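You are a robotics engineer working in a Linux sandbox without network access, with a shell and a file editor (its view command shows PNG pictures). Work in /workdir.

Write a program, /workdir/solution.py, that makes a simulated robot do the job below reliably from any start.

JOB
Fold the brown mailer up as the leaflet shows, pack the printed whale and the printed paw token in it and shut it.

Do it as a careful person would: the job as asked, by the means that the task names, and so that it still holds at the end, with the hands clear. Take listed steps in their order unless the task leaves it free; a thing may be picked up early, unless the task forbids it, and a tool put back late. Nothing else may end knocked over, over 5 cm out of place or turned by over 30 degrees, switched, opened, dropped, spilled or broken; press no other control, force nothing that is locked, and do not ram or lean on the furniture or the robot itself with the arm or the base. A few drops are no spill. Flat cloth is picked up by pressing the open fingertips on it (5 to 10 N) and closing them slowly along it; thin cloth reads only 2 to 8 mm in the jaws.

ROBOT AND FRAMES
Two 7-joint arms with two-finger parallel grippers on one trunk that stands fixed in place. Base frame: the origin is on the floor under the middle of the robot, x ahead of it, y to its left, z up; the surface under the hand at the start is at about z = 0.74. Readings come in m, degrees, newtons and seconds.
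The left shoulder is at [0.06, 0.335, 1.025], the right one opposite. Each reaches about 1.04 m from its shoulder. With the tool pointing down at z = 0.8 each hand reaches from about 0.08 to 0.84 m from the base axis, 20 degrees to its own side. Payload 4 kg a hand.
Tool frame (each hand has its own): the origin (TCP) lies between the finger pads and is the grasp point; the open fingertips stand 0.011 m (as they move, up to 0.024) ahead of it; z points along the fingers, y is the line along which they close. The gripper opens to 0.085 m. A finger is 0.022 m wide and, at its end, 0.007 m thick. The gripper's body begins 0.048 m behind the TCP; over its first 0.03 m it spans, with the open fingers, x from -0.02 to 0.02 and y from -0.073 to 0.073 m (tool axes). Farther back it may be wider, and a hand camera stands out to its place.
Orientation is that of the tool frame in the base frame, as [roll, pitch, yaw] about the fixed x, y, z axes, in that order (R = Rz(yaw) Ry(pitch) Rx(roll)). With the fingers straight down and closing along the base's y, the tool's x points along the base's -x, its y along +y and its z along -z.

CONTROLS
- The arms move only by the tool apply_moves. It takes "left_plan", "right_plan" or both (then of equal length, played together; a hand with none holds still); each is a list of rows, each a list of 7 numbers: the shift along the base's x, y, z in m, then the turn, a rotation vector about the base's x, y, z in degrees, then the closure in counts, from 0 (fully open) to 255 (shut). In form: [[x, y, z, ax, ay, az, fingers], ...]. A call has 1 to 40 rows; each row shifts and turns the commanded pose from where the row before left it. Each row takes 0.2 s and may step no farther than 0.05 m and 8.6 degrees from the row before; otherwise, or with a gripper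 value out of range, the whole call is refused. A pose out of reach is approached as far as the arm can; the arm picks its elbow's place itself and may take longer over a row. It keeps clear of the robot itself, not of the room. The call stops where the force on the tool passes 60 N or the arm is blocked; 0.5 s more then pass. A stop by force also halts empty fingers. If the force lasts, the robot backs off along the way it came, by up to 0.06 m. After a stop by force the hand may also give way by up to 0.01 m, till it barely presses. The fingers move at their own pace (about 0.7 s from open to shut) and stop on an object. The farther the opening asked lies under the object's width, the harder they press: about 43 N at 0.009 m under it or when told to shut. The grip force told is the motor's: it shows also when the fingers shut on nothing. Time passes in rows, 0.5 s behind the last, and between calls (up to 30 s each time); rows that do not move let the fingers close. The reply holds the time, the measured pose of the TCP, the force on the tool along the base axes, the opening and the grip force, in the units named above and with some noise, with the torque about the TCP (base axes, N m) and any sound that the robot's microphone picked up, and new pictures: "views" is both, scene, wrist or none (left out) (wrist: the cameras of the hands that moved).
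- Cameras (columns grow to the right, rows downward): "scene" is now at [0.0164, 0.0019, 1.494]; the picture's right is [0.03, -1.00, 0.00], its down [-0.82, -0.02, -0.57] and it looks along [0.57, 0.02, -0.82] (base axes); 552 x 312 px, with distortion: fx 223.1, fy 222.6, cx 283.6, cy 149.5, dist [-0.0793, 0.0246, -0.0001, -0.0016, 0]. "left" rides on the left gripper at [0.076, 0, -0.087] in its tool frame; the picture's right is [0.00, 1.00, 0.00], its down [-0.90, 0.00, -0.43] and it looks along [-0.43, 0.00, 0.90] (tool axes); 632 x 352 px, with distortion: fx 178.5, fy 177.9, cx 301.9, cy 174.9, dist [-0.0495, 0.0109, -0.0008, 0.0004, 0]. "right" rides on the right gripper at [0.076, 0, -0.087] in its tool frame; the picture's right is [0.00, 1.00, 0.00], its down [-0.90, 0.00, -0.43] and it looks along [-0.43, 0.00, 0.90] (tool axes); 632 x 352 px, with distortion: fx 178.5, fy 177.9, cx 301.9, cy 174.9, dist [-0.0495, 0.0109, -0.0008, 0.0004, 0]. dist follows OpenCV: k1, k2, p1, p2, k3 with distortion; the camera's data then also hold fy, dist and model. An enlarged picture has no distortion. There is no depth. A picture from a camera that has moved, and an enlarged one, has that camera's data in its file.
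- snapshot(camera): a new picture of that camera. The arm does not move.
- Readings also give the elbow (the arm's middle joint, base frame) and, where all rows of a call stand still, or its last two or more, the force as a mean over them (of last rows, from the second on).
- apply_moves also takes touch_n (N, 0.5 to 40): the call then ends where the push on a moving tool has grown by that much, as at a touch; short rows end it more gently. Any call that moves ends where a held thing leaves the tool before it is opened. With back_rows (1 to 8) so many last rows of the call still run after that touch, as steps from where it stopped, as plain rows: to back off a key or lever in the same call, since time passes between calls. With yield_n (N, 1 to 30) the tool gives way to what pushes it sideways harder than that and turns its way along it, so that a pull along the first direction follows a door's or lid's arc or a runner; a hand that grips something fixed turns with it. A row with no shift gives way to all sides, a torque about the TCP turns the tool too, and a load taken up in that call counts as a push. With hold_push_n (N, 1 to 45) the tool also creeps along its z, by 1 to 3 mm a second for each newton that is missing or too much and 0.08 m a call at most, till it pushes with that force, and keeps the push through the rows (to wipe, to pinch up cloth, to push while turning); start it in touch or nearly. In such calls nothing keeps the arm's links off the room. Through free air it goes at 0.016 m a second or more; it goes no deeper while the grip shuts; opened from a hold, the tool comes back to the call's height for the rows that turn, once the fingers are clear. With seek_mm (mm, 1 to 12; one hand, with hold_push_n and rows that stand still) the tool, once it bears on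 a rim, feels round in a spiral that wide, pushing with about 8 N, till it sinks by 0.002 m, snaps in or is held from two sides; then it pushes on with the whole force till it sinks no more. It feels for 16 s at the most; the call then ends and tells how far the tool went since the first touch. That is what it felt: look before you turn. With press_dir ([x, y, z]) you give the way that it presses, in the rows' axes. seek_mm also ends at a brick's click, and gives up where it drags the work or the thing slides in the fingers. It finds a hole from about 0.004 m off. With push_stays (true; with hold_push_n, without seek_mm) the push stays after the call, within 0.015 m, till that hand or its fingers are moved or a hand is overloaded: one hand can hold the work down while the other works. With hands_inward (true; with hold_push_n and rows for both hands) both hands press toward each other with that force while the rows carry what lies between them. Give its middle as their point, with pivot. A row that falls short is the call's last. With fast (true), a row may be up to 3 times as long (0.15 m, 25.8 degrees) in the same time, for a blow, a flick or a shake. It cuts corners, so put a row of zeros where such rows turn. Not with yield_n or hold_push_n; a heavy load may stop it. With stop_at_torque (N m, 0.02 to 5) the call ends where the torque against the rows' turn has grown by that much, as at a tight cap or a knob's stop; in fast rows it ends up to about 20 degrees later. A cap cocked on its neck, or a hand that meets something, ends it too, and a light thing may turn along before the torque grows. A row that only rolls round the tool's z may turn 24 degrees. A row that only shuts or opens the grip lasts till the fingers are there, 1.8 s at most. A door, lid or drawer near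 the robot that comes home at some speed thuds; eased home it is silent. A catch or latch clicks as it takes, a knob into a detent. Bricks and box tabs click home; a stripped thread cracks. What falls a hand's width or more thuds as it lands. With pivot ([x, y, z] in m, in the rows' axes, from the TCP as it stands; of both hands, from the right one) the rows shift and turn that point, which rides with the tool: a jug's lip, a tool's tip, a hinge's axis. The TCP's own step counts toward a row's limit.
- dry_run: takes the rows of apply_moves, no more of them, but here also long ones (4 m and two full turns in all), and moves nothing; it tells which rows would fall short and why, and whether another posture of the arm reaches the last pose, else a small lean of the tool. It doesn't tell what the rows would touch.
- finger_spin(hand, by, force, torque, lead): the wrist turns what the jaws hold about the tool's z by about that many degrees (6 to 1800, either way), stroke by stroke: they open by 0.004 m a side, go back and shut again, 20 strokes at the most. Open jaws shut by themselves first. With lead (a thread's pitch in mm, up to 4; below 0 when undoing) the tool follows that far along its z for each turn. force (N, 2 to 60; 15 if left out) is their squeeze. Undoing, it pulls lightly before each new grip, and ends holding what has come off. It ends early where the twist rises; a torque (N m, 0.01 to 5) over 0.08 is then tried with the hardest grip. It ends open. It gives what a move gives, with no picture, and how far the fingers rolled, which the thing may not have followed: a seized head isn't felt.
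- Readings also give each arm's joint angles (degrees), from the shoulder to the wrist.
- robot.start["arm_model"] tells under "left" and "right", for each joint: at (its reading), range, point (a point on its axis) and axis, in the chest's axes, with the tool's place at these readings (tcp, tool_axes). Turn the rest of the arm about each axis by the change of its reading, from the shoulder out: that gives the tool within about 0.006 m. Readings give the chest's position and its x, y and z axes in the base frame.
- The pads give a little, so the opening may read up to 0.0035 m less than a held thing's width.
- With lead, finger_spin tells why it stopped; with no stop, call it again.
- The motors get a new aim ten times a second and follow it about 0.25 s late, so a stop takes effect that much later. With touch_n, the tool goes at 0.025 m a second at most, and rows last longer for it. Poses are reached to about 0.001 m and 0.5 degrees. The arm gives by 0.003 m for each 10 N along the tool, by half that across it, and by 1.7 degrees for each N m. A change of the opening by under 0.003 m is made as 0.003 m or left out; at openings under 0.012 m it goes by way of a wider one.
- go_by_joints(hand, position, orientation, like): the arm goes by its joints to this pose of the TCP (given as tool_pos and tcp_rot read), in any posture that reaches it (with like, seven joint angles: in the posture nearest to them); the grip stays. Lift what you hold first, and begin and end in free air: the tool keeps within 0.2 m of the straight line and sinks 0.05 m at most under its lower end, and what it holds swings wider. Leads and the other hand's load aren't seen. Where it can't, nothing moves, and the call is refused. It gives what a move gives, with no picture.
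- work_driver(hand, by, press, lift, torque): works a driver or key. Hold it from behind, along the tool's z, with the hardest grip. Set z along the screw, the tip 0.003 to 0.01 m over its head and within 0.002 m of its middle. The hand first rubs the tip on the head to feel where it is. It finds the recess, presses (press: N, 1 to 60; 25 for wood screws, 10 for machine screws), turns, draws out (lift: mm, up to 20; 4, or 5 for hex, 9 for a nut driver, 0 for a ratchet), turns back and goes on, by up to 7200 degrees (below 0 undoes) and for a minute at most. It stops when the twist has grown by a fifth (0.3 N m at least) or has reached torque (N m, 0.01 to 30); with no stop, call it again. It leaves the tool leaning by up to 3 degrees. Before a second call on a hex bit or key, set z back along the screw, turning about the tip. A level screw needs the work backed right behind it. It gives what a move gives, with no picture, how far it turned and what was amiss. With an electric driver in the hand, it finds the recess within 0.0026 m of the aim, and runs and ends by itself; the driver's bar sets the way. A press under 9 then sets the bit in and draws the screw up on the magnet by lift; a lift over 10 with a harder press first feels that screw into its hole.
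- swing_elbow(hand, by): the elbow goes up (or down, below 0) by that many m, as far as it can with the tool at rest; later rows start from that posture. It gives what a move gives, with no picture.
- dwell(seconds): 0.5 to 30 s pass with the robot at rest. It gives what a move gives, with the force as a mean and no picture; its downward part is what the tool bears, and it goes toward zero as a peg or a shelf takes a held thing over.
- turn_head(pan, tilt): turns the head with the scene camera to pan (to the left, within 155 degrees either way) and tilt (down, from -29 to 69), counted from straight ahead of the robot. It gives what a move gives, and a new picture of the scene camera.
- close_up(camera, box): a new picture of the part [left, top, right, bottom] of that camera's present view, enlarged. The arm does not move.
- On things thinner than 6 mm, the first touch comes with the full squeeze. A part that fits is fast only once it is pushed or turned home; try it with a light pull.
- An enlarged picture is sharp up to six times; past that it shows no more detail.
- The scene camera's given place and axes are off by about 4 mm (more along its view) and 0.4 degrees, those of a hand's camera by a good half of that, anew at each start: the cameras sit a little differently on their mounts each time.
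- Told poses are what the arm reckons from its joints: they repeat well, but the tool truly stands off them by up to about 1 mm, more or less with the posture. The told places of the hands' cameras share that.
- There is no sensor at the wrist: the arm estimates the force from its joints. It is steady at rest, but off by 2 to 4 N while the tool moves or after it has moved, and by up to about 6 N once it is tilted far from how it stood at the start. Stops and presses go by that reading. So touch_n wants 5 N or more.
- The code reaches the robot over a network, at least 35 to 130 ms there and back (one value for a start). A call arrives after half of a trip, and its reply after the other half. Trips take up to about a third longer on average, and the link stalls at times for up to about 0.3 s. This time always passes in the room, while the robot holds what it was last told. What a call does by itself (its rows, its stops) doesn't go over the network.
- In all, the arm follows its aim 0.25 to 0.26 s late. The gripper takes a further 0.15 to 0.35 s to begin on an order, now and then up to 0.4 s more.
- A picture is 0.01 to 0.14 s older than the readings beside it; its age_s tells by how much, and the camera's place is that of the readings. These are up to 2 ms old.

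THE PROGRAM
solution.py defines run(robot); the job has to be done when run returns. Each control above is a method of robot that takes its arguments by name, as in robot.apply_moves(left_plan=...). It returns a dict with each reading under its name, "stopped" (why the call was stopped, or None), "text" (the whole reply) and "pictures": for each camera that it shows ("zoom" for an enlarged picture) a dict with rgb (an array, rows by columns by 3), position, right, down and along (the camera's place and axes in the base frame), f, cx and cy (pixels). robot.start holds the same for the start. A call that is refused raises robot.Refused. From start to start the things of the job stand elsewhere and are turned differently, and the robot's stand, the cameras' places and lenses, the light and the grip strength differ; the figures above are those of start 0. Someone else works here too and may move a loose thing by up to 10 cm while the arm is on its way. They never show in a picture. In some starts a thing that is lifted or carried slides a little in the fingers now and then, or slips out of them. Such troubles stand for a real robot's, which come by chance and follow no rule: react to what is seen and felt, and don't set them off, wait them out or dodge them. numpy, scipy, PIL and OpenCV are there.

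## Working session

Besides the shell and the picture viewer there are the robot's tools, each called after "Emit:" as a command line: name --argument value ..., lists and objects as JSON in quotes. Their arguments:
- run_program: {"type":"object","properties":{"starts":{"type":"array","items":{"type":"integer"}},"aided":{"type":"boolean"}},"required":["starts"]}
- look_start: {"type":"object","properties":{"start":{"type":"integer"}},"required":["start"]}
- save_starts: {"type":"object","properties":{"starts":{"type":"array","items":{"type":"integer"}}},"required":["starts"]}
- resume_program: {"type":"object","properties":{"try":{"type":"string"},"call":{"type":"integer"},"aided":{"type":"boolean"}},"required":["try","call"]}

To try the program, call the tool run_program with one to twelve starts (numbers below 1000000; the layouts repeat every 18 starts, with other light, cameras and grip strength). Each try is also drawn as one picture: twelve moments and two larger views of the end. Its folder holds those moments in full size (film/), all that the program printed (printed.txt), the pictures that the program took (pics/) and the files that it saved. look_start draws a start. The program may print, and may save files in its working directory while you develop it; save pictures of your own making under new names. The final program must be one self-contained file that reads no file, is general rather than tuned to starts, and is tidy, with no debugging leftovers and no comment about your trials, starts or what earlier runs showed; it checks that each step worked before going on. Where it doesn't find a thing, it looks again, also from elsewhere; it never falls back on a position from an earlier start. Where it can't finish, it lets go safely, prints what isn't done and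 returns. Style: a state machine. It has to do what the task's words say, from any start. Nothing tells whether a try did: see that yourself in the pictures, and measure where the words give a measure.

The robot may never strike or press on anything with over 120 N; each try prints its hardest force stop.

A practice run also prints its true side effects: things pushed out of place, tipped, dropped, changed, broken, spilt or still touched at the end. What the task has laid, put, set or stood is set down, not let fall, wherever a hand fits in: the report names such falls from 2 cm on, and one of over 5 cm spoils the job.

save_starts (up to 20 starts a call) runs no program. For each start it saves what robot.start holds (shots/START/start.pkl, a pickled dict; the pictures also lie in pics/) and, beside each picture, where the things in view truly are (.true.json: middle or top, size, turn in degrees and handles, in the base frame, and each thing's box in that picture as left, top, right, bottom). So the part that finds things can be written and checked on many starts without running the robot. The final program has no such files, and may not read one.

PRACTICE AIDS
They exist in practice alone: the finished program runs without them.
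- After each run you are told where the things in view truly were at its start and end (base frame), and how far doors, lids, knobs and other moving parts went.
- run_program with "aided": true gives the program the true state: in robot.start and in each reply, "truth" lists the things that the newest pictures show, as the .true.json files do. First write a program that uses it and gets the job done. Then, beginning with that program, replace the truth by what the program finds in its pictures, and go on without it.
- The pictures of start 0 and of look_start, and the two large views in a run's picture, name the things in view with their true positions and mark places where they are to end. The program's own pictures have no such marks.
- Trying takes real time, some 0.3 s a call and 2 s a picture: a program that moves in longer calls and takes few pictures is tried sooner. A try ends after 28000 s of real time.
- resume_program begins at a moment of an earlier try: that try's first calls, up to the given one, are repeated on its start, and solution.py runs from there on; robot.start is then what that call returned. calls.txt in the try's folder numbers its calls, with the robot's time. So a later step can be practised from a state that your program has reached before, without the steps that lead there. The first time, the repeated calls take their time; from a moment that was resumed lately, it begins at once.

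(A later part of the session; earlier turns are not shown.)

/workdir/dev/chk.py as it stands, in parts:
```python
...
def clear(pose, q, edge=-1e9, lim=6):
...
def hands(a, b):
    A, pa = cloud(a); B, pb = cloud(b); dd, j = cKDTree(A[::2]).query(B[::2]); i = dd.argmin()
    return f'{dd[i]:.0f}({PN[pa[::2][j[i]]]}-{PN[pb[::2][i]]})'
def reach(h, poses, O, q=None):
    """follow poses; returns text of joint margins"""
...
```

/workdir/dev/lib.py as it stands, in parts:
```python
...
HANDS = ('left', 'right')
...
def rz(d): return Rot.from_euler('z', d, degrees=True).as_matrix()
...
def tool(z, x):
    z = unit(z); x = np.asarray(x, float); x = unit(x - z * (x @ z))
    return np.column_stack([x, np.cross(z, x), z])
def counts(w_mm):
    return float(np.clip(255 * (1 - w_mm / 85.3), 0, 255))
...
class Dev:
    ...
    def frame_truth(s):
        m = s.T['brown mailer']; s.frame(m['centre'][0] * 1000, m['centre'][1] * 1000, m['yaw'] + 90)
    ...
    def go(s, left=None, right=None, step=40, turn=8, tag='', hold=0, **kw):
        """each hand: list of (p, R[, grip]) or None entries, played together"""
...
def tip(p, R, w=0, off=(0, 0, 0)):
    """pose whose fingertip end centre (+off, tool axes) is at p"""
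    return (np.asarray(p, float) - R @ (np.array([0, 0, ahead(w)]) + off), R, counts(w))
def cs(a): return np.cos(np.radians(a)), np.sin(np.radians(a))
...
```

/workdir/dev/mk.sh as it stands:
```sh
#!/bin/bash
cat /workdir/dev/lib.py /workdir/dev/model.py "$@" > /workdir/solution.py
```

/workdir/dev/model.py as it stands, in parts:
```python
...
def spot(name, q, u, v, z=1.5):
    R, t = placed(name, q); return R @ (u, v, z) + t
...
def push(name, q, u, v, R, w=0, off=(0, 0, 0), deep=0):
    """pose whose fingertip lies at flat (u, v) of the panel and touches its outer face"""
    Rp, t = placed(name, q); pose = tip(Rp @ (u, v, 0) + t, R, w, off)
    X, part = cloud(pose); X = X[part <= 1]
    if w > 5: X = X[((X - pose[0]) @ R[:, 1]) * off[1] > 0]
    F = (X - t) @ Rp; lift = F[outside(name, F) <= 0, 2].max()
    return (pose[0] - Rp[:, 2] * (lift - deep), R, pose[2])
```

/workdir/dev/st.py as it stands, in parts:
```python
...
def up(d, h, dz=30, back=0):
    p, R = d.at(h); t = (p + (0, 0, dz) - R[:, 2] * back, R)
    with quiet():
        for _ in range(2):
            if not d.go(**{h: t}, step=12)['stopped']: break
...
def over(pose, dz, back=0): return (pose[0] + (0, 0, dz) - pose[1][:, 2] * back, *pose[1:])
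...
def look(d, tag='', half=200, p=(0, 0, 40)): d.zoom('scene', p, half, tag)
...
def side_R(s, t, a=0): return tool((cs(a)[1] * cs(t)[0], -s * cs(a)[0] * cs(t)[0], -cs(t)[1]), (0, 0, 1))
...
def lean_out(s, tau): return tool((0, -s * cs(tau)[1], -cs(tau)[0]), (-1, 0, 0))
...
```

View /workdir/tmp/sheet.png

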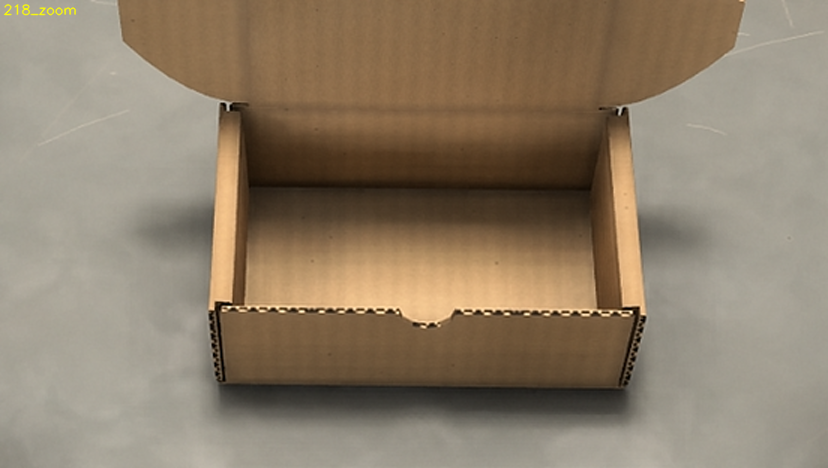

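```bash
cd /workdir; cat > dev/lid.py <<'E'
BOX = {'FW': 90, 'BW': 89, **{s + k: 90 for s in 'LR' for k in ('FE', 'BE', 'OW', 'WT', 'IW')}}
def lid_grip(w, back=0):
    R = side_R(-1, 20); p = tip((50, -51, 100), R, 0); return (p[0] - R[:, 2] * back, R, counts(w))
def tuck_pose(t): return push('TF', {**BOX, 'TF': t}, 238, -15, V)
def wing_pose(side, e, lid=0):
    s = 1 if side == 'L' else -1; a = np.interp(e, (0, 60, 160), (8, 5, -16)); t = 20
    R = tool((-cs(a)[1] * cs(t)[0], -s * cs(a)[0] * cs(t)[0], -cs(t)[1]), (0, 0, 1))
    return push(side + 'LW', {**BOX, 'LID': lid, side + 'LW': e}, 156, s * 108, R)
def top_hold(s): 
    R = lean_out(s, 30); return tip((5, 85.5 * s, 63.2), R, 0)
RV = rz(-90) @ V
def lid_pose(lam, s_, w):
    p = spot('LID', {**BOX, 'LID': lam}, 108 + s_, 0, 0)
    return tip(p - (w / 2, 0, 0), RV, w)
def fold_tuck(d):
    d.go(right=[lid_grip(50, 130), lid_grip(50)], left=[over(tuck_pose(-20), 60), tuck_pose(-20)], hold=1)
    d.go(right=lid_grip(0), hold=5, tag='grip')
    d.go(left=[tuck_pose(a) for a in (0, 20, 40, 60, 80)], hold=1, tag='80')
    d.go(left=[tuck_pose(a) for a in (100, 120, 140, 158)], hold=30, tag='max')
    look(d, half=170, p=(0, 0, 80))
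    d.go(left=[tuck_pose(a) for a in (140, 120, 100, 80, 65)], hold=1, tag='back')
    up(d, 'left', 40)
def fold_wing(d, side, flex=0, emax=168):
    s = 1 if side == 'L' else -1; B = HANDS[s != 1]
    P = lambda e: wing_pose(side, e, flex * cs(e)[0] * (e > 5)); p = P(-25); out = np.array((0, 45 * s, 10))
    d.go(**{B: [(p[0] + out + (-20, 20 * s, 50), p[1], 255), (p[0] + out, p[1], 255), p] + [P(e) for e in (0, 20, 40, 60)]}, tag='60', hold=1)
    d.go(**{B: [P(e) for e in (80, 100, 120, 140, emax)]}, tag='max', hold=30)
    p = P(60); d.go(**{B: [P(e) for e in (140, 120, 100, 80, 60)] + [(p[0] + out, p[1])]}, tag='back', hold=1)
def hold_top(d, s):
    A = HANDS[s != 1]; H = top_hold(s)
    d.go(**{A: [over(H, 40, 50), over(H, 6)]}, hold=1)
    d.go(**{A: over(H, -6)}, step=2, touch_n=6, tag='touch')
    d.go(**{A: (None, None)}, hold=6, hold_push_n=30, press_dir=[0, 0, -1], push_stays=True, tag='hold')
def shut(d):
    d.go(right=[tip((0, -170, 230), RV, 85), over(lid_pose(-12, 65, 85), 70), lid_pose(-12, 65, 85)], hold=1, tag='at')
    d.go(right=[lid_pose(a, 65, 85) for a in (0, 10, 20, 30)], step=8, hold=1, tag='30')
    d.go(right=[lid_pose(38, 60, 85), lid_pose(46, 50, 85)], step=8, hold=1, tag='46')
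    d.go(right=[lid_pose(46, 50, w) for w in (75, 65, 55, 45)], step=3, hold=3, tag='tucked')
    look(d, half=130)
    d.go(right=[lid_pose(55, 48, 45), lid_pose(64, 47, 45)], step=3, hold=1, tag='64')
    d.go(right=[lid_pose(70, 58, 45), lid_pose(77, 70, 45), lid_pose(86, 75, 45)], step=3, hold=1, tag='86')
    d.go(right=(None, None), hold=8, hold_push_n=20, press_dir=[0, 0, -1], tag='press')
    up(d, 'right', 60); up(d, 'left', 40)
    d.go(right=tip((0, -170, 200), RV, 45), left=tip((0, 200, 200), V, 0))
    look(d, half=130)
E
cat > tmp/c9.py <<'E'
exec(open('/workdir/dev/chk.py').read()); exec(open('/workdir/dev/st.py').read()); exec(open('/workdir/dev/lid.py').read())
A=lid_grip(3); print(clear(A,BOX), reach('right',[lid_grip(50,130),A],(474,-20)))
for t in (-20,0,40,80,120,158): P=tuck_pose(t); print('tuck',t,P[0],clear(P,{**BOX,'TF':t}),hands(A,P), clear(A,{**BOX,'TF':t},lim=4).get('TF:pad'))
for e in (-25,0,60,120,168): P=wing_pose('L',e); print('wing',e,P[0],clear(P,{**BOX,'TF':92,'LLW':e},lim=8),hands(A,P))
print(reach('left',[wing_pose('L',e) for e in (-25,0,60,120,168)],(474,-20)))
H=top_hold(1); q={**BOX,'TF':90,'LLW':92,'RLW':92}
for lam,s_,w,t in ((-12,65,85,90),(0,65,85,90),(30,65,85,90),(46,50,85,90),(46,50,45,115),(55,48,45,113),(64,47,45,108),(70,58,45,100),(77,70,45,95),(90,75,45,90)):
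    P=lid_pose(lam,s_,w); Q={**q,'LID':max(lam,0),'TF':t}
    print(lam,P[0],clear(P,Q,lim=9),clear(H,Q,lim=9),hands(H,P),'tip',spot('TF',Q,255,0)[[0,2]])
E
python3 tmp/c9.py
```

```text
{'LID:pad': -1, 'RLW:pad': -1, 'RLW:link': 0} 48/J2 42/J2 q=[-43  84 -67 100  -2  33 103]
tuck -20 [ 82.8 -15.  205.3] {'TF:pad': 0} 64(cam-link) None
tuck 0 [ 65.1 -15.  214.5] {'TF:pad': 0} 70(cam-link) None
tuck 40 [ 37.1 -15.  213.1] {'TF:pad': 0} 69(cam-link) None
tuck 80 [ 17.5 -15.  189.5] {'TF:pad': 0} 54(cam-link) None
tuck 120 [ 17.3 -15.  168. ] {'TF:pad': 0} 45(pad-pad) None
tuck 158 [ 27.1 -15.  151.1] {'TF:pad': 0} 31(pad-pad) None
wing -25 [ 84.9 119.9 116.2] {'LLW:back': 0} 145(pad-pad)
wing 0 [ 64.5 130.5 116.6] {'LLW:back': 0} 153(pad-pad)
wing 60 [ 25.7 119.6 117.2] {'LLW:pad': 0} 142(pad-pad)
wing 120 [ 12.9  83.1 117.4] {'LLW:pad': 0} 109(pad-pad)
wing 168 [ 28.   60.6 117.1] {'LID:back': 7, 'LLW:pad': 0} 84(pad-pad)
48/J2 46/J2 45/J4 29/J4 24/J4 q=[-41  86 -70 121   1  -6  94]
-12 [ 23.6   0.  134.2] {} {'LOW:pad': 3, 'LWT:pad': 2, 'LIW:pad': 6, 'LLW:link': 8} 30(body-cam) tip [ -0.8 155.9]
0 [ 10.2   0.  136.1] {'LID:pad': 0, 'TF:pad': 1} {'LOW:pad': 3, 'LWT:pad': 2, 'LIW:pad': 6, 'LLW:link': 8} 30(body-cam) tip [ -0.8 155.9]
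30 [-22.7   0.  128.7] {'LID:pad': 0} {'LID:link': 6, 'LOW:pad': 3, 'LWT:pad': 2, 'LIW:pad': 6, 'LLW:pad': 7, 'LLW:link': 6} 29(cam-cam) tip [-41.7 117.7]
46 [-26.8   0.  107.6] {'LID:pad': 0} {'LOW:pad': 3, 'LWT:pad': 2, 'LIW:pad': 6, 'LLW:pad': 7, 'LLW:link': 8} 18(link-cam) tip [-53.9  90.2]
46 [ -6.8   0.  118.8] {'LID:pad': 0, 'TF:pad': 0} {'LOW:pad': 3, 'LWT:pad': 2, 'LIW:pad': 6, 'LLW:pad': 7, 'LLW:link': 8} 24(body-cam) tip [-34.7  78. ]
55 [-10.4   0.  111.8] {'LID:pad': 0, 'TF:pad': -1} {'LOW:pad': 3, 'LWT:pad': 2, 'LIW:pad': 6, 'LLW:pad': 6} 20(body-cam) tip [-38.2  64.9]
64 [-13.7   0.  105. ] {'LID:pad': 0, 'TF:pad': -1} {'LOW:pad': 3, 'LWT:pad': 2, 'LIW:pad': 6, 'LLW:pad': 6} 16(link-cam) tip [-42.4  51.5]
70 [-26.1   0.  104.6] {'LID:pad': 0, 'TF:pad': 6} {'LID:back': 8, 'LOW:pad': 3, 'LWT:pad': 2, 'LIW:pad': 6, 'LLW:pad': 6} 16(link-cam) tip [-48.2  42.8]
77 [-40.    0.  100.8] {'LID:pad': 0} {'LID:pad': 7, 'LOW:pad': 3, 'LWT:pad': 2, 'LIW:pad': 6, 'LLW:pad': 6} 21(link-cam) tip [-49.9  31.5]
90 [-47.4   0.   85.2] {'LID:pad': 0} {'LID:pad': 8, 'LOW:pad': 3, 'LWT:pad': 2, 'LIW:pad': 6, 'LLW:pad': 8} 23(body-cam) tip [-45.4   9.6]
```

```bash
cd /workdir; cat > dev/e26.py <<'E'
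def main(d):
    look(d); d.frame_truth(); d.guard = 10
    d.go(right=tip((20,-220,170),side_R(-1,50),50), left=[tip((-20,120,260),V,0),tip((60,0,260),V,0)])
    fold_tuck(d)
    d.go(left=tip((20,150,240),side_R(1,60),0))
    fold_wing(d,'L')
    d.go(right=(None,None,counts(40)),hold=3); d.go(right=lid_grip(40,110),tag='let go')
    d.go(left=tip((0,200,170),lean_out(1,30),0))
    look(d,half=170,p=(0,0,80)); d.frame_truth()
    hold_top(d,1)
    fold_wing(d,'R',flex=9)
    look(d,half=170,p=(0,0,80))
    shut(d)
E
dev/mk.sh dev/st.py dev/lid.py dev/e26.py
```

```text
(no output)
```

Emit:
resume_program --try "032_start0" --call 175 --aided true

```text
start 0: the program ran to its end; ended at 415 s after 22 calls; force stops 0; side effects: none; picture: runs/033_start0/film.png
truly, at the start (base frame, m): brown mailer middle [0.54, -0.032, 0.741], turned -79.0 degrees; printed whale middle [0.546, 0.302, 0.748], turned 154.0 degrees; brown mailer inside top [0.544, -0.031, 0.743], turned -79.0 degrees; printed paw token middle [0.565, -0.351, 0.748], turned -108.0 degrees; brown mailer left inner wall middle [0.506, 0.142, 0.741], turned to -0.0 degrees (shut 90.0, open 0.0); brown mailer right front ear middle [0.484, -0.146, 0.741], turned to -0.0 degrees (shut 90.0, open 0.0); brown mailer right inner wall middle [0.575, -0.206, 0.741], turned to -0.0 degrees (shut 90.0, open 0.0); brown mailer right wall top middle [0.569, -0.175, 0.741], turned to -0.0 degrees (shut 90.0, open 0.0); brown mailer left wall top middle [0.512, 0.111, 0.741], turned to -0.0 degrees (shut 90.0, open 0.0); brown mailer left front ear middle [0.445, 0.052, 0.741], turned to -0.0 degrees (shut 90.0, open 0.0); brown mailer right outer wall middle [0.562, -0.143, 0.741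], turned to -0.0 degrees (shut 90.0, open 0.0); brown mailer left outer wall middle [0.518, 0.079, 0.741], turned to -0.0 degrees (shut 90.0, open 0.0); brown mailer left back ear middle [0.596, 0.082, 0.741], turned to 0.0 degrees (shut 90.0, open 0.0); brown mailer right back ear middle [0.635, -0.116, 0.741], turned to 0.0 degrees (shut 90.0, open 0.0); brown mailer front wall middle [0.464, -0.047, 0.741], turned to 0.0 degrees (shut 90.0, open 0.0); shipping box middle [0.688, -0.338, 0.77], turned 87.0 degrees
truly, at the end (base frame, m): brown mailer middle [0.456, -0.027, 0.741], turned -103.0 degrees; printed whale middle [0.546, 0.302, 0.748], turned 154.0 degrees; brown mailer inside top [0.459, -0.028, 0.743], turned -103.0 degrees; printed paw token middle [0.565, -0.351, 0.748], turned -108.0 degrees; brown mailer right lid wing middle [0.481, -0.128, 0.848], turned to 0.0 degrees (shut 90.0, open 0.0); brown mailer left outer wall middle [0.474, 0.055, 0.771], turned to 89.5 degrees (shut 90.0, open 0.0); brown mailer left wall top middle [0.473, 0.051, 0.8], turned to 93.8 degrees (shut 90.0, open 0.0); brown mailer left inner wall middle [0.472, 0.048, 0.771], turned to 85.5 degrees (shut 90.0, open 0.0); brown mailer left front ear middle [0.446, 0.057, 0.769], turned to 89.4 degrees (shut 90.0, open 0.0); brown mailer left lid wing middle [0.496, 0.035, 0.847], turned to 96.7 degrees (shut 90.0, open 0.0); brown mailer right wall top middle [0.438, -0.105, 0.8], turned to 93.6 degrees (shut 90.0, open 0.0); brown mailer right back ear middle [0.465, -0.111, 0.769], turned to 89.4 degrees (shut 90.0, open 0.0); brown mailer lid middle [0.502, -0.037, 0.848], turned to 0.7 degrees (shut 90.0, open 0.0); brown mailer right outer wall middle [0.437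, -0.109, 0.771], turned to 89.5 degrees (shut 90.0, open 0.0); brown mailer right inner wall middle [0.439, -0.102, 0.771], turned to 85.7 degrees (shut 90.0, open 0.0); brown mailer tuck flap middle [0.475, -0.031, 0.894], turned to 91.2 degrees (shut 90.0, open 0.0)
truly, parts that move: brown mailer left inner wall turns from 90 (shut) to 0 (open) degrees: -0 at the start, -0 to 85.5 on the way, 85.5 at the end; brown mailer right front ear turns from 90 (shut) to 0 (open) degrees: -0 at the start, -0 to 89.4 on the way, 89.4 at the end; brown mailer right inner wall turns from 90 (shut) to 0 (open) degrees: -0 at the start, -0 to 110.1 on the way, 85.7 at the end; brown mailer right wall top turns from 90 (shut) to 0 (open) degrees: -0 at the start, -0 to 94.2 on the way, 93.6 at the end; brown mailer left wall top turns from 90 (shut) to 0 (open) degrees: -0 at the start, -0 to 94.1 on the way, 93.8 at the end; brown mailer left front ear turns from 90 (shut) to 0 (open) degrees: -0 at the start, -0 to 90 on the way, 89.4 at the end; brown mailer right outer wall turns from 90 (shut) to 0 (open) degrees: -0 at the start, -0 to 90.4 on the way, 89.5 at the end; brown mailer left outer wall turns from 90 (shut) to 0 (open) degrees: -0 at the start, -0 to 90.4 on the way, 89.5 at the end

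#7 t379 max | L [ 26.1 -14.9 151.9] e[-1.   0.1  0.8] 0.0d F[-3.   2.8  2.9] w0.0  > BW=89.8 FW=90.0 LIW=85.2 LWT=94.1 LID=0.6 RBE=89.4 RIW=85.6 RLW=-0.5 ROW=89.5 RWT=93.6 TF=155.2 | M [3.1 5.9 2. ] yaw 0.0 tilt 0
#8 zoom scene   > BW=89.8 FW=90.0 LWT=94.1 LID=0.6 RBE=89.4 RFE=89.4 RIW=85.6 RLW=-0.5 ROW=89.5 RWT=93.6 TF=155.2 | M [3.1 5.9 2. ] yaw 0.0 tilt 0
#9 t381 back | L [ 21.9 -14.4 201.4] e[-0.7  0.6  0.9] 0.1d F[-0.5  1.8 -0.5] w0.0  > BW=89.8 FW=90.0 LWT=94.1 LID=0.6 RBE=89.4 RFE=89.4 RIW=85.6 RLW=-0.3 ROW=89.5 RWT=93.6 TF=91.3 | M [2.1 5.  2. ] yaw 1.0 tilt 0
#12 t389 60 | L [ 26.3 121.3 117.6] e[0.7 1.7 0.4] 0.3d F[4.2 3.5 2.7] w0.0  > LBE=89.4 LIW=85.2 LLW=49.8 LOW=89.5 LWT=94.1 LID=0.4 RBE=89.4 RIW=85.7 RLW=2.8 ROW=89.5 RWT=93.6 TF=91.3 | M [-3.   2.1  2. ] yaw 4.0 tilt 0
#13 t397 max | L [ 26.9  61.5 117.6] e[-1.2  0.9  0.5] 0.3d F[-1.5  2.4  1.9] w0.0  > LBE=89.4 LIW=85.2 LLW=164.8 LOW=89.5 LWT=94.1 LID=0.5 RBE=89.4 RIW=85.7 RLW=-0.7 ROW=89.5 RWT=93.6 TF=91.3 | M [3.1 4.9 2. ] yaw 0.0 tilt 0
#14 t399 back | L [ 24.6 166.2 128.2] e[-1.1  1.6  1. ] 0.4d F[3.2 4.  2.3] w0.0  > BW=89.9 LLW=96.9 LOW=89.5 LWT=94.1 LID=0.6 RBE=89.4 RFE=89.4 RIW=85.7 RLW=-0.3 ROW=89.5 RWT=93.6 TF=91.3 | M [2.1 5.  2. ] yaw 1.0 tilt 0
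#16 t403 let go | R [  50.5 -177.3  146.2] e[ 0.5 -0.2  0.3] 0.4d F[ 0.1 -0.8  0.8] w40.0  > LBE=89.4 LFE=89.4 LIW=85.2 LLW=96.9 LOW=89.5 LWT=94.1 LID=0.6 RBE=89.4 ROW=89.5 RWT=93.6 TF=91.3 | M [2.1 5.  1. ] yaw 1.0 tilt 0
#18 zoom scene   > LIW=85.2 LLW=96.9 LOW=89.5 LWT=94.1 LID=0.6 RBE=89.4 RFE=89.4 RIW=85.7 ROW=89.5 RWT=93.6 TF=91.3 | M [2.1 5.  1. ] yaw 1.0 tilt 0
#20 t410 touch | L [ 4.9 98.2 79.8] e[-0.1  0.6  1.6] 0.3d F[1.6 0.4 4.3] w0.0  > BW=89.9 FW=90.0 LBE=89.4 LFE=89.4 LIW=85.3 LLW=96.8 LOW=89.5 LWT=94.0 LID=0.6 RWT=93.6 TF=91.3 | M [-0. -1.  2.] yaw 1.0 tilt 0
#21 t412 hold | L [ 5.3 98.  71.6] e[0. 0. 0.] 0.0d F[-2.2  7.1 30.1] w0.0  > BW=89.9 FW=90.0 LBE=90.0 LFE=90.0 LIW=85.3 LLW=96.8 LOW=90.4 LWT=93.9 LID=0.6 RWT=93.6 TF=91.3 | M [-0.1 -3.   1. ] yaw 1.0 tilt 0
#22 t414 60 | R [  21.8 -119.5  116.1] e[ 0.1 -0.3  1.1] 0.5d F[ 3.3 -2.3 -0.1] w0.0  > LBE=89.4 LFE=89.4 LIW=85.5 LLW=96.7 LOW=89.5 LWT=93.8 LID=0.7 RBE=89.4 RIW=85.7 ROW=89.5 RWT=93.6 | M [-20.2  -8.6   1. ] yaw -13.0 tilt 0
#22 t414 ABORT | R [  21.8 -119.5  116.1] e[ 0.1 -0.3  1.1] 0.5d F[ 3.3 -2.3 -0.1] w0.0  > LBE=89.4 LFE=89.4 LIW=85.5 LLW=96.7 LOW=89.5 LWT=93.8 LID=0.7 RBE=89.4 RIW=85.7 ROW=89.5 RWT=93.6 | M [-20.2  -8.6   1. ] yaw -13.0 tilt 0
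aborted
```

```bash
cd /workdir; ls runs/033_start0/film; python3 -c "
import cv2,glob
f=sorted(glob.glob('runs/033_start0/film/*.png')); print([ (x,cv2.imread(x).shape) for x in f[-3:]])"; sed -n '176,200p' runs/033_start0/calls.txt | cut -c1-50 | tr '\n' ';'
```

```text
00_342s.png
01_342s.png
02_360s.png
03_360s.png
04_360s.png
05_379s.png
06_379s.png
07_401s.png
08_401s.png
09_401s.png
10_415s.png
11_415s.png
[('runs/033_start0/film/09_401s.png', (400, 640, 3)), ('runs/033_start0/film/10_415s.png', (400, 640, 3)), ('runs/033_start0/film/11_415s.png', (400, 640, 3))]
176 359.6 s snapshot;177 359.7 s close_up;178 364.5 s apply_moves;179 367.6 s apply_moves;180 370.0 s apply_moves;181 371.8 s apply_moves;182 379.2 s apply_moves;183 379.3 s close_up;184 381.1 s apply_moves;185 382.4 s apply_moves;186 385.4 s apply_moves;187 389.0 s apply_moves;188 396.6 s apply_moves;189 398.8 s apply_moves;190 400.8 s apply_moves;191 402.7 s apply_moves;192 405.7 s apply_moves;193 405.8 s close_up;194 407.8 s apply_moves;195 409.6 s apply_moves;196 411.6 s apply_moves;197 414.5 s apply_moves;
```

View /workdir/runs/033_start0/film.png

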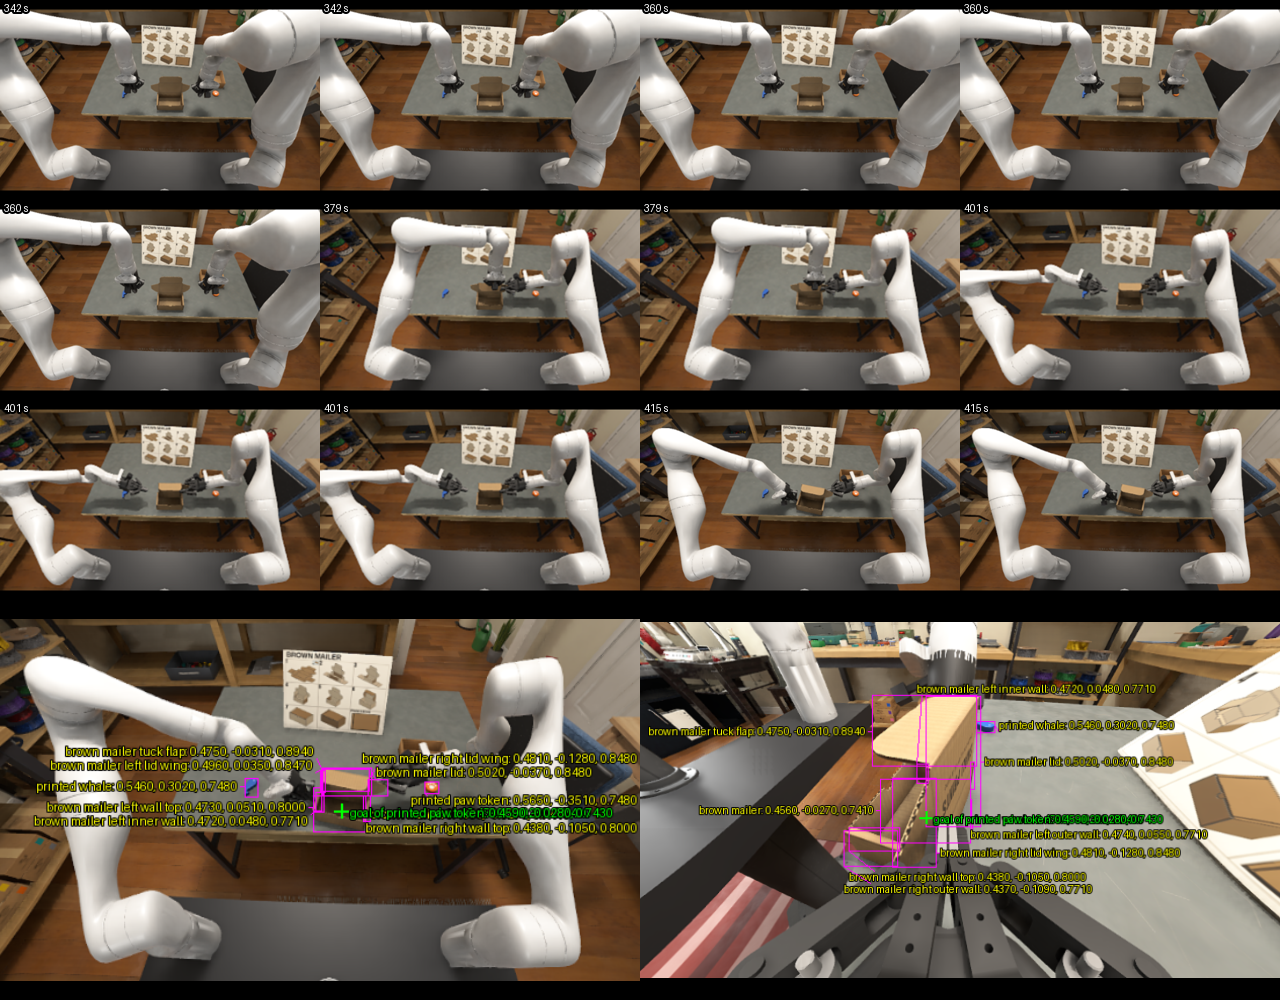

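```bash
cd /workdir; ls dev runs | head -100; cat dev/lib.py; cat dev/model.py
```

```text
dev:
chk.py
e1.py
e10.py
e11.py
e12.py
e13.py
e14.py
e15.py
e16.py
e17.py
e18.py
e19.py
e2.py
e20.py
e21.py
e22.py
e23.py
e24.py
e25.py
e26.py
e3.py
e4.py
e5.py
e6.py
e7.py
e8.py
e9.py
fake.py
kin.py
lib.py
lid.py
mk.sh
model.py
sheet.py
st.py
util.py

runs:
002_start0
003_start0
004_start0
005_start0
006_start0
007_start0
008_start0
009_start0
010_start0
011_start0
012_start0
013_start0
014_start0
015_start0
016_start0
017_start0
018_start0
019_start0
020_start0
021_start0
022_start0
023_start0
024_start0
025_start0
026_start0
027_start0
028_start0
029_start0
030_start0
031_start0
032_start0
033_start0
import numpy as np, cv2, time
from scipy.spatial.transform import Rotation as Rot
np.set_printoptions(precision=1, suppress=True, linewidth=200)
HANDS = ('left', 'right')
def unit(v):
    v = np.asarray(v, float); return v / np.linalg.norm(v)
def rz(d): return Rot.from_euler('z', d, degrees=True).as_matrix()
def rot(axis, d): return Rot.from_rotvec(unit(axis) * d, degrees=True).as_matrix()
def tool(z, x):
    z = unit(z); x = np.asarray(x, float); x = unit(x - z * (x @ z))
    return np.column_stack([x, np.cross(z, x), z])
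def counts(w_mm):
    return float(np.clip(255 * (1 - w_mm / 85.3), 0, 255))
class Abort(Exception): pass
class Dev:
    verbose = True; guard = 0; out = None
    """poses in the mailer frame, mm; z = 0 on the table"""
    def __init__(s, robot, grip=None):
        import sys; s.out = sys.stdout
        s.robot = robot; s.r = robot.start; s.T = {}
        s.cmd = {}; s.grip = {}
        for h in HANDS:
            s.sync(h); s.grip[h] = 255 if s.r[h + '_grip_width'] < 0.005 else counts(s.r[h + '_grip_width'] * 1000)
            if s.r[h + '_grip_width'] > 0.084: s.grip[h] = 0
        if grip: s.grip.update(grip)
        s.O = np.array([500., 0, 740]); s.A = np.eye(3); s.n = 0; s.shots = []
        s.note(s.r)
    def note(s, r):
        s.r = {**s.r, **r}; s.last = r; s.k = getattr(s, 'k', 0) + 1
        for t in r.get('truth') or []:
            s.T[t['name'].replace('brown mailer ', '')] = dict(t, t=s.k)
        return r
    def frame(s, x, y, yaw):
        s.O = np.array([x, y, 740.]); s.A = rz(yaw)
    def frame_truth(s):
        m = s.T['brown mailer']; s.frame(m['centre'][0] * 1000, m['centre'][1] * 1000, m['yaw'] + 90)
    def meas_w(s, h):
        return np.array(s.r[h + '_tool_pos']) * 1000, Rot.from_euler('xyz', s.r[h + '_tcp_rot'], degrees=True).as_matrix()
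    def sync(s, h): s.cmd[h] = s.meas_w(h)
    def loc(s, pose): return s.A.T @ (pose[0] - s.O), s.A.T @ pose[1]
    def wor(s, pose): return s.O + s.A @ np.asarray(pose[0], float), s.A @ pose[1]
    def at(s, h): return s.loc(s.cmd[h])
    def meas(s, h): return s.loc(s.meas_w(h))
    def force(s, h): return s.A.T @ np.array(s.r[h + '_force'])
    def go(s, left=None, right=None, step=40, turn=8, tag='', hold=0, **kw):
        """each hand: list of (p, R[, grip]) or None entries, played together"""
        W = {h: w for h, w in zip(HANDS, (left, right)) if w is not None}
        W = {h: [w] if isinstance(w, tuple) else list(w) for h, w in W.items()}
        n = max(len(w) for w in W.values())
        rows = {h: [] for h in W}; cur = {h: s.cmd[h] for h in W}; track = {h: [] for h in W}
        for i in range(n):
            seg = {}; k = 1
            for h, w in W.items():
                e = w[i] if i < len(w) else None
                if e is None: tgt = cur[h]
                else:
                    c = s.loc(cur[h])
                    tgt = s.wor((c[0] if e[0] is None else e[0], c[1] if e[1] is None else e[1]))
                    if len(e) > 2: s.grip[h] = e[2]
                d = tgt[0] - cur[h][0]; rv = Rot.from_matrix(tgt[1] @ cur[h][1].T).as_rotvec(degrees=True)
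                k = max(k, int(np.ceil(np.linalg.norm(d) / step - 1e-6)), int(np.ceil(np.linalg.norm(rv) / turn - 1e-6)))
                seg[h] = d, rv; cur[h] = tgt
            for h in W:
                rows[h] += [[*map(float, seg[h][0] / k / 1000), *map(float, seg[h][1] / k), s.grip[h]]] * k
        for h in W: rows[h] += [[0, 0, 0, 0, 0, 0, s.grip[h]]] * hold
        N = len(next(iter(rows.values()))); views = kw.pop('views', None)
        for a in range(0, N, 40):
            k2 = dict(kw)
            if views and a + 40 >= N: k2['views'] = views
            r = s.note(s.robot.apply_moves(**{h + '_plan': rows[h][a:a + 40] for h in W}, **k2)); s.n += 1
            short = 'out of reach' in r['text'] or 'short by' in r['text']
            if r['stopped'] or short: break
        for h in W:
            if r['stopped'] or short or 'hold_push_n' in kw or 'yield_n' in kw: s.sync(h)
            else: s.cmd[h] = cur[h]
        s.log(tag, list(W))
        if s.guard:
            m = s.T.get('brown mailer'); off = np.linalg.norm(np.array(m['centre'][:2]) * 1000 - s.O[:2]) if m and m['t'] == s.k else 0
            if (r['stopped'] and 'limit' in r['stopped']) or off > s.guard:
                import sys; sys.stdout = sys.__stdout__ if s.out is None else s.out
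                s.log('ABORT', list(W)); raise Abort()
        return r
    def log(s, tag, hs=HANDS):
        if not tag and not s.r["stopped"] and "short" not in s.r["text"]: return
        r = s.r; out = f"#{s.n} t{r['t']:.0f} {tag}"
        for h in hs:
            m = s.meas(h); c = s.at(h)
            ang = np.linalg.norm(Rot.from_matrix(m[1] @ c[1].T).as_rotvec(degrees=True))
            out += f" | {h[0].upper()} {m[0]} e{m[0]-c[0]} {ang:.1f}d F{s.force(h)} w{r[h+'_grip_width']*1000:.1f}"
        if r['stopped']: out += ' STOP ' + ('touch' if 'as much as was asked' in r['stopped'] else str(r['stopped'])[:150])
        known = ('stops so far', 'stopped in', 't:', 'left_', 'right_', 'chest', 'head', 'left joints', 'right joints', 'truth')
        extra = [l for l in r['text'].split('\n') if l and not l.startswith(known)]
        if extra: out += ' || ' + ' / '.join(extra)[:400]
        print(out, end='' if 'truth' in s.last and s.verbose else '\n')
        if 'truth' in s.last and s.verbose: s.angles()
    def angles(s, fresh=True):
        ab = lambda n: ''.join(w[0] for w in n.split()).upper() if n != 'lid' else 'LID'
        o = ' '.join(f"{ab(n)}={t['now']:.1f}" for n, t in sorted(s.T.items()) if 'now' in t and abs(t['now']) >= 0.3 and (t['t'] == s.k or not fresh))
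        m = s.T.get('brown mailer')
        if m: o += f" | M {s.A.T @ (np.array(m['centre'])*1000 - s.O)} yaw {m['yaw']+90} tilt {m['tilt']}" + ('' if m['t'] == s.k else ' (old)')
        print('  >', o)
    def project(s, pic, P):
        d = np.atleast_2d(P) / 1000 - pic['position']
        z = d @ pic['along']; x = d @ pic['right'] / z; y = d @ pic['down'] / z
        if pic.get('dist') is not None:
            k1, k2, p1, p2, k3 = pic['dist']; q = x * x + y * y; g = 1 + k1 * q + k2 * q * q + k3 * q ** 3
            x, y = x * g + 2 * p1 * x * y + p2 * (q + 2 * x * x), y * g + p1 * (q + 2 * y * y) + 2 * p2 * x * y
        return np.column_stack([pic['cx'] + pic['f'] * x, pic['cy'] + pic.get('fy', pic['f']) * y])
    def cam(s, c):
        if c == 'scene': return s.scene if hasattr(s, 'scene') else s.robot.start['pictures']['scene']
        p, R = s.meas_w(c)
        return dict(position=(p + R @ [76, 0, -87]) / 1000, right=R @ [0, 1, 0], down=R @ [-.903, 0, -.43], along=R @ [-.43, 0, .903], f=178.5, cx=301.9, cy=174.9, dist=[-0.0495, 0.0109, -0.0008, 0.0004, 0])
    def zoom(s, c='scene', p=(0, 0, 30), half=150, tag=''):
        if c == 'scene' and not hasattr(s, 'scene'):
            s.scene = (s.robot.start.get('pictures') or {}).get('scene')
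            if s.scene is None: s.scene = s.note(s.robot.snapshot(camera='scene'))['pictures']['scene']; s.n += 1
        pic = s.cam(c); P = s.O + s.A @ np.array(p, float)
        u, v = s.project(pic, P)[0]; w = half / 1000 * pic['f'] / ((P / 1000 - pic['position']) @ pic['along'])
        Wd, Hd = (552, 312) if c == 'scene' else (632, 352)
        w = min(w, Wd / 2 - 1); hh = w * Hd / Wd
        u = np.clip(u, w, Wd - w); v = np.clip(v, hh, Hd - hh)
        r = s.note(s.robot.close_up(camera=c, box=[int(u - w), int(v - hh), int(u + w), int(v + hh)])); s.n += 1
        print(f'#{s.n} zoom {c} {tag}', end=''); s.angles()
        return r['pictures']['zoom']
    def snap(s, c, tag=''):
        r = s.note(s.robot.snapshot(camera=c)); s.n += 1
        print(f'#{s.n} snap {c} {tag}'); s.angles()
        return r['pictures'][c]
    def joints(s, h, pose, **kw):
        p, R = s.wor(pose)
        s.note(s.robot.go_by_joints(hand=h, position=list(map(float, p / 1000)), orientation=list(map(float, Rot.from_matrix(R).as_euler('xyz', degrees=True))), **kw)); s.n += 1
        s.sync(h); s.log('joints', [h]); print('    ', s.r[h + '_joint angles'])
DOWN = (0, 0, -1)

def ahead(w): return 11 + np.sqrt(56.4 ** 2 - (w / 2 - 5.5) ** 2) - 42.9
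def tip(p, R, w=0, off=(0, 0, 0)):
    """pose whose fingertip end centre (+off, tool axes) is at p"""
    return (np.asarray(p, float) - R @ (np.array([0, 0, ahead(w)]) + off), R, counts(w))
def cs(a): return np.cos(np.radians(a)), np.sin(np.radians(a))
import io, contextlib
def quiet(): return contextlib.redirect_stdout(io.StringIO())

def run(robot):
    d = Dev(robot)
    try: main(d)
    except Abort: print('aborted')
# ---- blank model (mailer frame: u to the lid, v to the left, mm; hinges at mid thickness)
def _panels():
    P = {'base': (None, None, None, [(-49, -83), (49, -83), (49, 83), (-49, 83)]),
         'FW': ('base', (-49, 0), (-1, 0), [(-49, -80), (-49, 80), (-107.5, 80), (-107.5, -80)]),
         'BW': ('base', (49, 0), (1, 0), [(49, 80), (49, -80), (108, -80), (108, 80)]),
         'LID': ('BW', (108, 0), (1, 0), [(108, 72), (108, -72), (202.5, -72), (202.5, 72)]),
         'TF': ('LID', (202.5, 0), (1, 0), [(202.5, 67), (202.5, -67), (236, -67), (249, -61), (255, -48), (255, 48), (249, 61), (236, 67)])}
    for n, s in (('L', 1), ('R', -1)):
        m = lambda pts, k=1: [(k * u, s * v) for u, v in pts]
        ear = [(52, 80), (106, 80), (104, 99), (90, 124), (56, 124), (52, 120)]
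        P[n + 'FE'] = ('FW', (0, 80 * s), (0, s), m(ear, -1))
        P[n + 'BE'] = ('BW', (0, 80 * s), (0, s), m(ear))
        P[n + 'OW'] = ('base', (0, 83 * s), (0, s), m([(-50.5, 83), (50.5, 83), (50.5, 142.4), (-50.5, 142.4)]))
        P[n + 'WT'] = (n + 'OW', (0, 142.4 * s), (0, s), m([(-47, 142.4), (47, 142.4), (47, 149), (-47, 149)]))
        P[n + 'IW'] = (n + 'WT', (0, 149 * s), (0, s), m([(-47, 149), (47, 149), (43.5, 207), (-43.5, 207)]))
        P[n + 'LW'] = ('LID', (0, 72 * s), (0, s), m([(110, 72), (197, 72), (179, 122), (150, 122), (137, 111), (125, 100), (115, 87)]))
    return P
PANELS = _panels()
def placed(name, q):
    """(R, t): flat coordinates (u, v, z) -> mailer frame"""
    parent, h, e, _ = PANELS[name]
    if parent is None: return np.eye(3), np.zeros(3)
    Rp, tp = placed(parent, q); h = np.array([*h, 1.5]); R = rot((e[1], -e[0], 0), q.get(name, 0))
    return Rp @ R, tp + Rp @ (h - R @ h)
def spot(name, q, u, v, z=1.5):
    R, t = placed(name, q); return R @ (u, v, z) + t
def _box(x, y, z, s):
    g = [np.linspace(a, b, max(2, int((b - a) / s) + 1)) for a, b in (x, y, z)]
    G = np.stack(np.meshgrid(*g, indexing='ij'), -1); m = np.ones(G.shape[:3], bool); m[1:-1, 1:-1, 1:-1] = False
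    return G[m]
def _link(a, b, r, hx, s):
    a, b = np.array(a, float), np.array(b, float); L = np.linalg.norm(b - a); e = (b - a) / L; n = np.array([-e[1], e[0]])
    B = _box((-hx, hx), (-r, r), (-r * .7, L + r * .7), s)
    return np.column_stack([B[:, 0], a + B[:, 1:2] * n + B[:, 2:3] * e])
_G = {}
def gripper(w):
    """points of the hand (tool frame) and their part: 0 pad, 1 finger back, 2 links, 3 body, 4 camera"""
    w = round(w)
    if w in _G: return _G[w]
    a = ahead(w); h = w / 2; k = np.radians(45.8 * (1 - w / 85.3)); parts = []
    cp = (30.6 + 31.5 * np.cos(k) + 3.76 * np.sin(k), -83.5 + 31.5 * np.sin(k) - 3.76 * np.cos(k))
    one = [(_box((-11, 11), (h, h + 7), (a - 37.5, a), 1.0), 0), (_link((h + 6, a - 8), (h + 9, a - 40), 3.5, 7, 2), 1),
           (_link((h + 7.5, a - 44.5), (h + 25.5, a - 51), 6, 13.5, 3), 2), (_link((h + 25.5, a - 51), cp, 6, 13.5, 3), 2),
           (_link(cp, (30.6, -83.5), 6, 13.5, 4), 2), (_link((h + 7.5, a - 44.5), (13.2, -77.5), 6, 19.5, 3), 2)]
    for p, c in one: parts += [(p, c), (p * (1, -1, 1), c)]
    t = np.linspace(0, 2 * np.pi, 40, endpoint=False)
    for z in np.arange(-310, -60, 5.):
        rx, ry = (46, 46) if z < -138 else (37.5, 42) if z < -85 else (37.5 - (z + 85) * .7, 40)
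        parts.append((np.column_stack([rx * np.cos(t), ry * np.sin(t), z + 0 * t]), 3))
    c = _box((-14, 14), (-14, 14), (-28, 0), 4) @ rot((0, 1, 0), -25.5).T + (76, 0, -87)
    parts += [(c, 4), (_box((37, 70), (-6, 6), (-110, -100), 4), 4), (_box((40, 78), (-46, 46), (-165, -138), 5), 4)]
    _G[w] = np.vstack([p for p, _ in parts]), np.concatenate([np.full(len(p), c) for p, c in parts])
    return _G[w]
def outside(name, F):
    """in-plane distance outside the (convex) panel for flat points F; <0 inside"""
    V = np.array(PANELS[name][3], float); E = np.roll(V, -1, 0) - V; N = np.column_stack([E[:, 1], -E[:, 0]]) / np.linalg.norm(E, axis=1)[:, None]
    if ((V.mean(0) - V) * N).sum() > 0: N = -N
    return (F[:, :2] @ N.T - (V * N).sum(1)).max(1)
def width(c): return 85.3 * (1 - c / 255)
def cloud(pose):
    G, part = gripper(width(pose[2])); return G @ pose[1].T + pose[0], part
def push(name, q, u, v, R, w=0, off=(0, 0, 0), deep=0):
    """pose whose fingertip lies at flat (u, v) of the panel and touches its outer face"""
    Rp, t = placed(name, q); pose = tip(Rp @ (u, v, 0) + t, R, w, off)
    X, part = cloud(pose); X = X[part <= 1]
    if w > 5: X = X[((X - pose[0]) @ R[:, 1]) * off[1] > 0]
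    F = (X - t) @ Rp; lift = F[outside(name, F) <= 0, 2].max()
    return (pose[0] - Rp[:, 2] * (lift - deep), R, pose[2])
```

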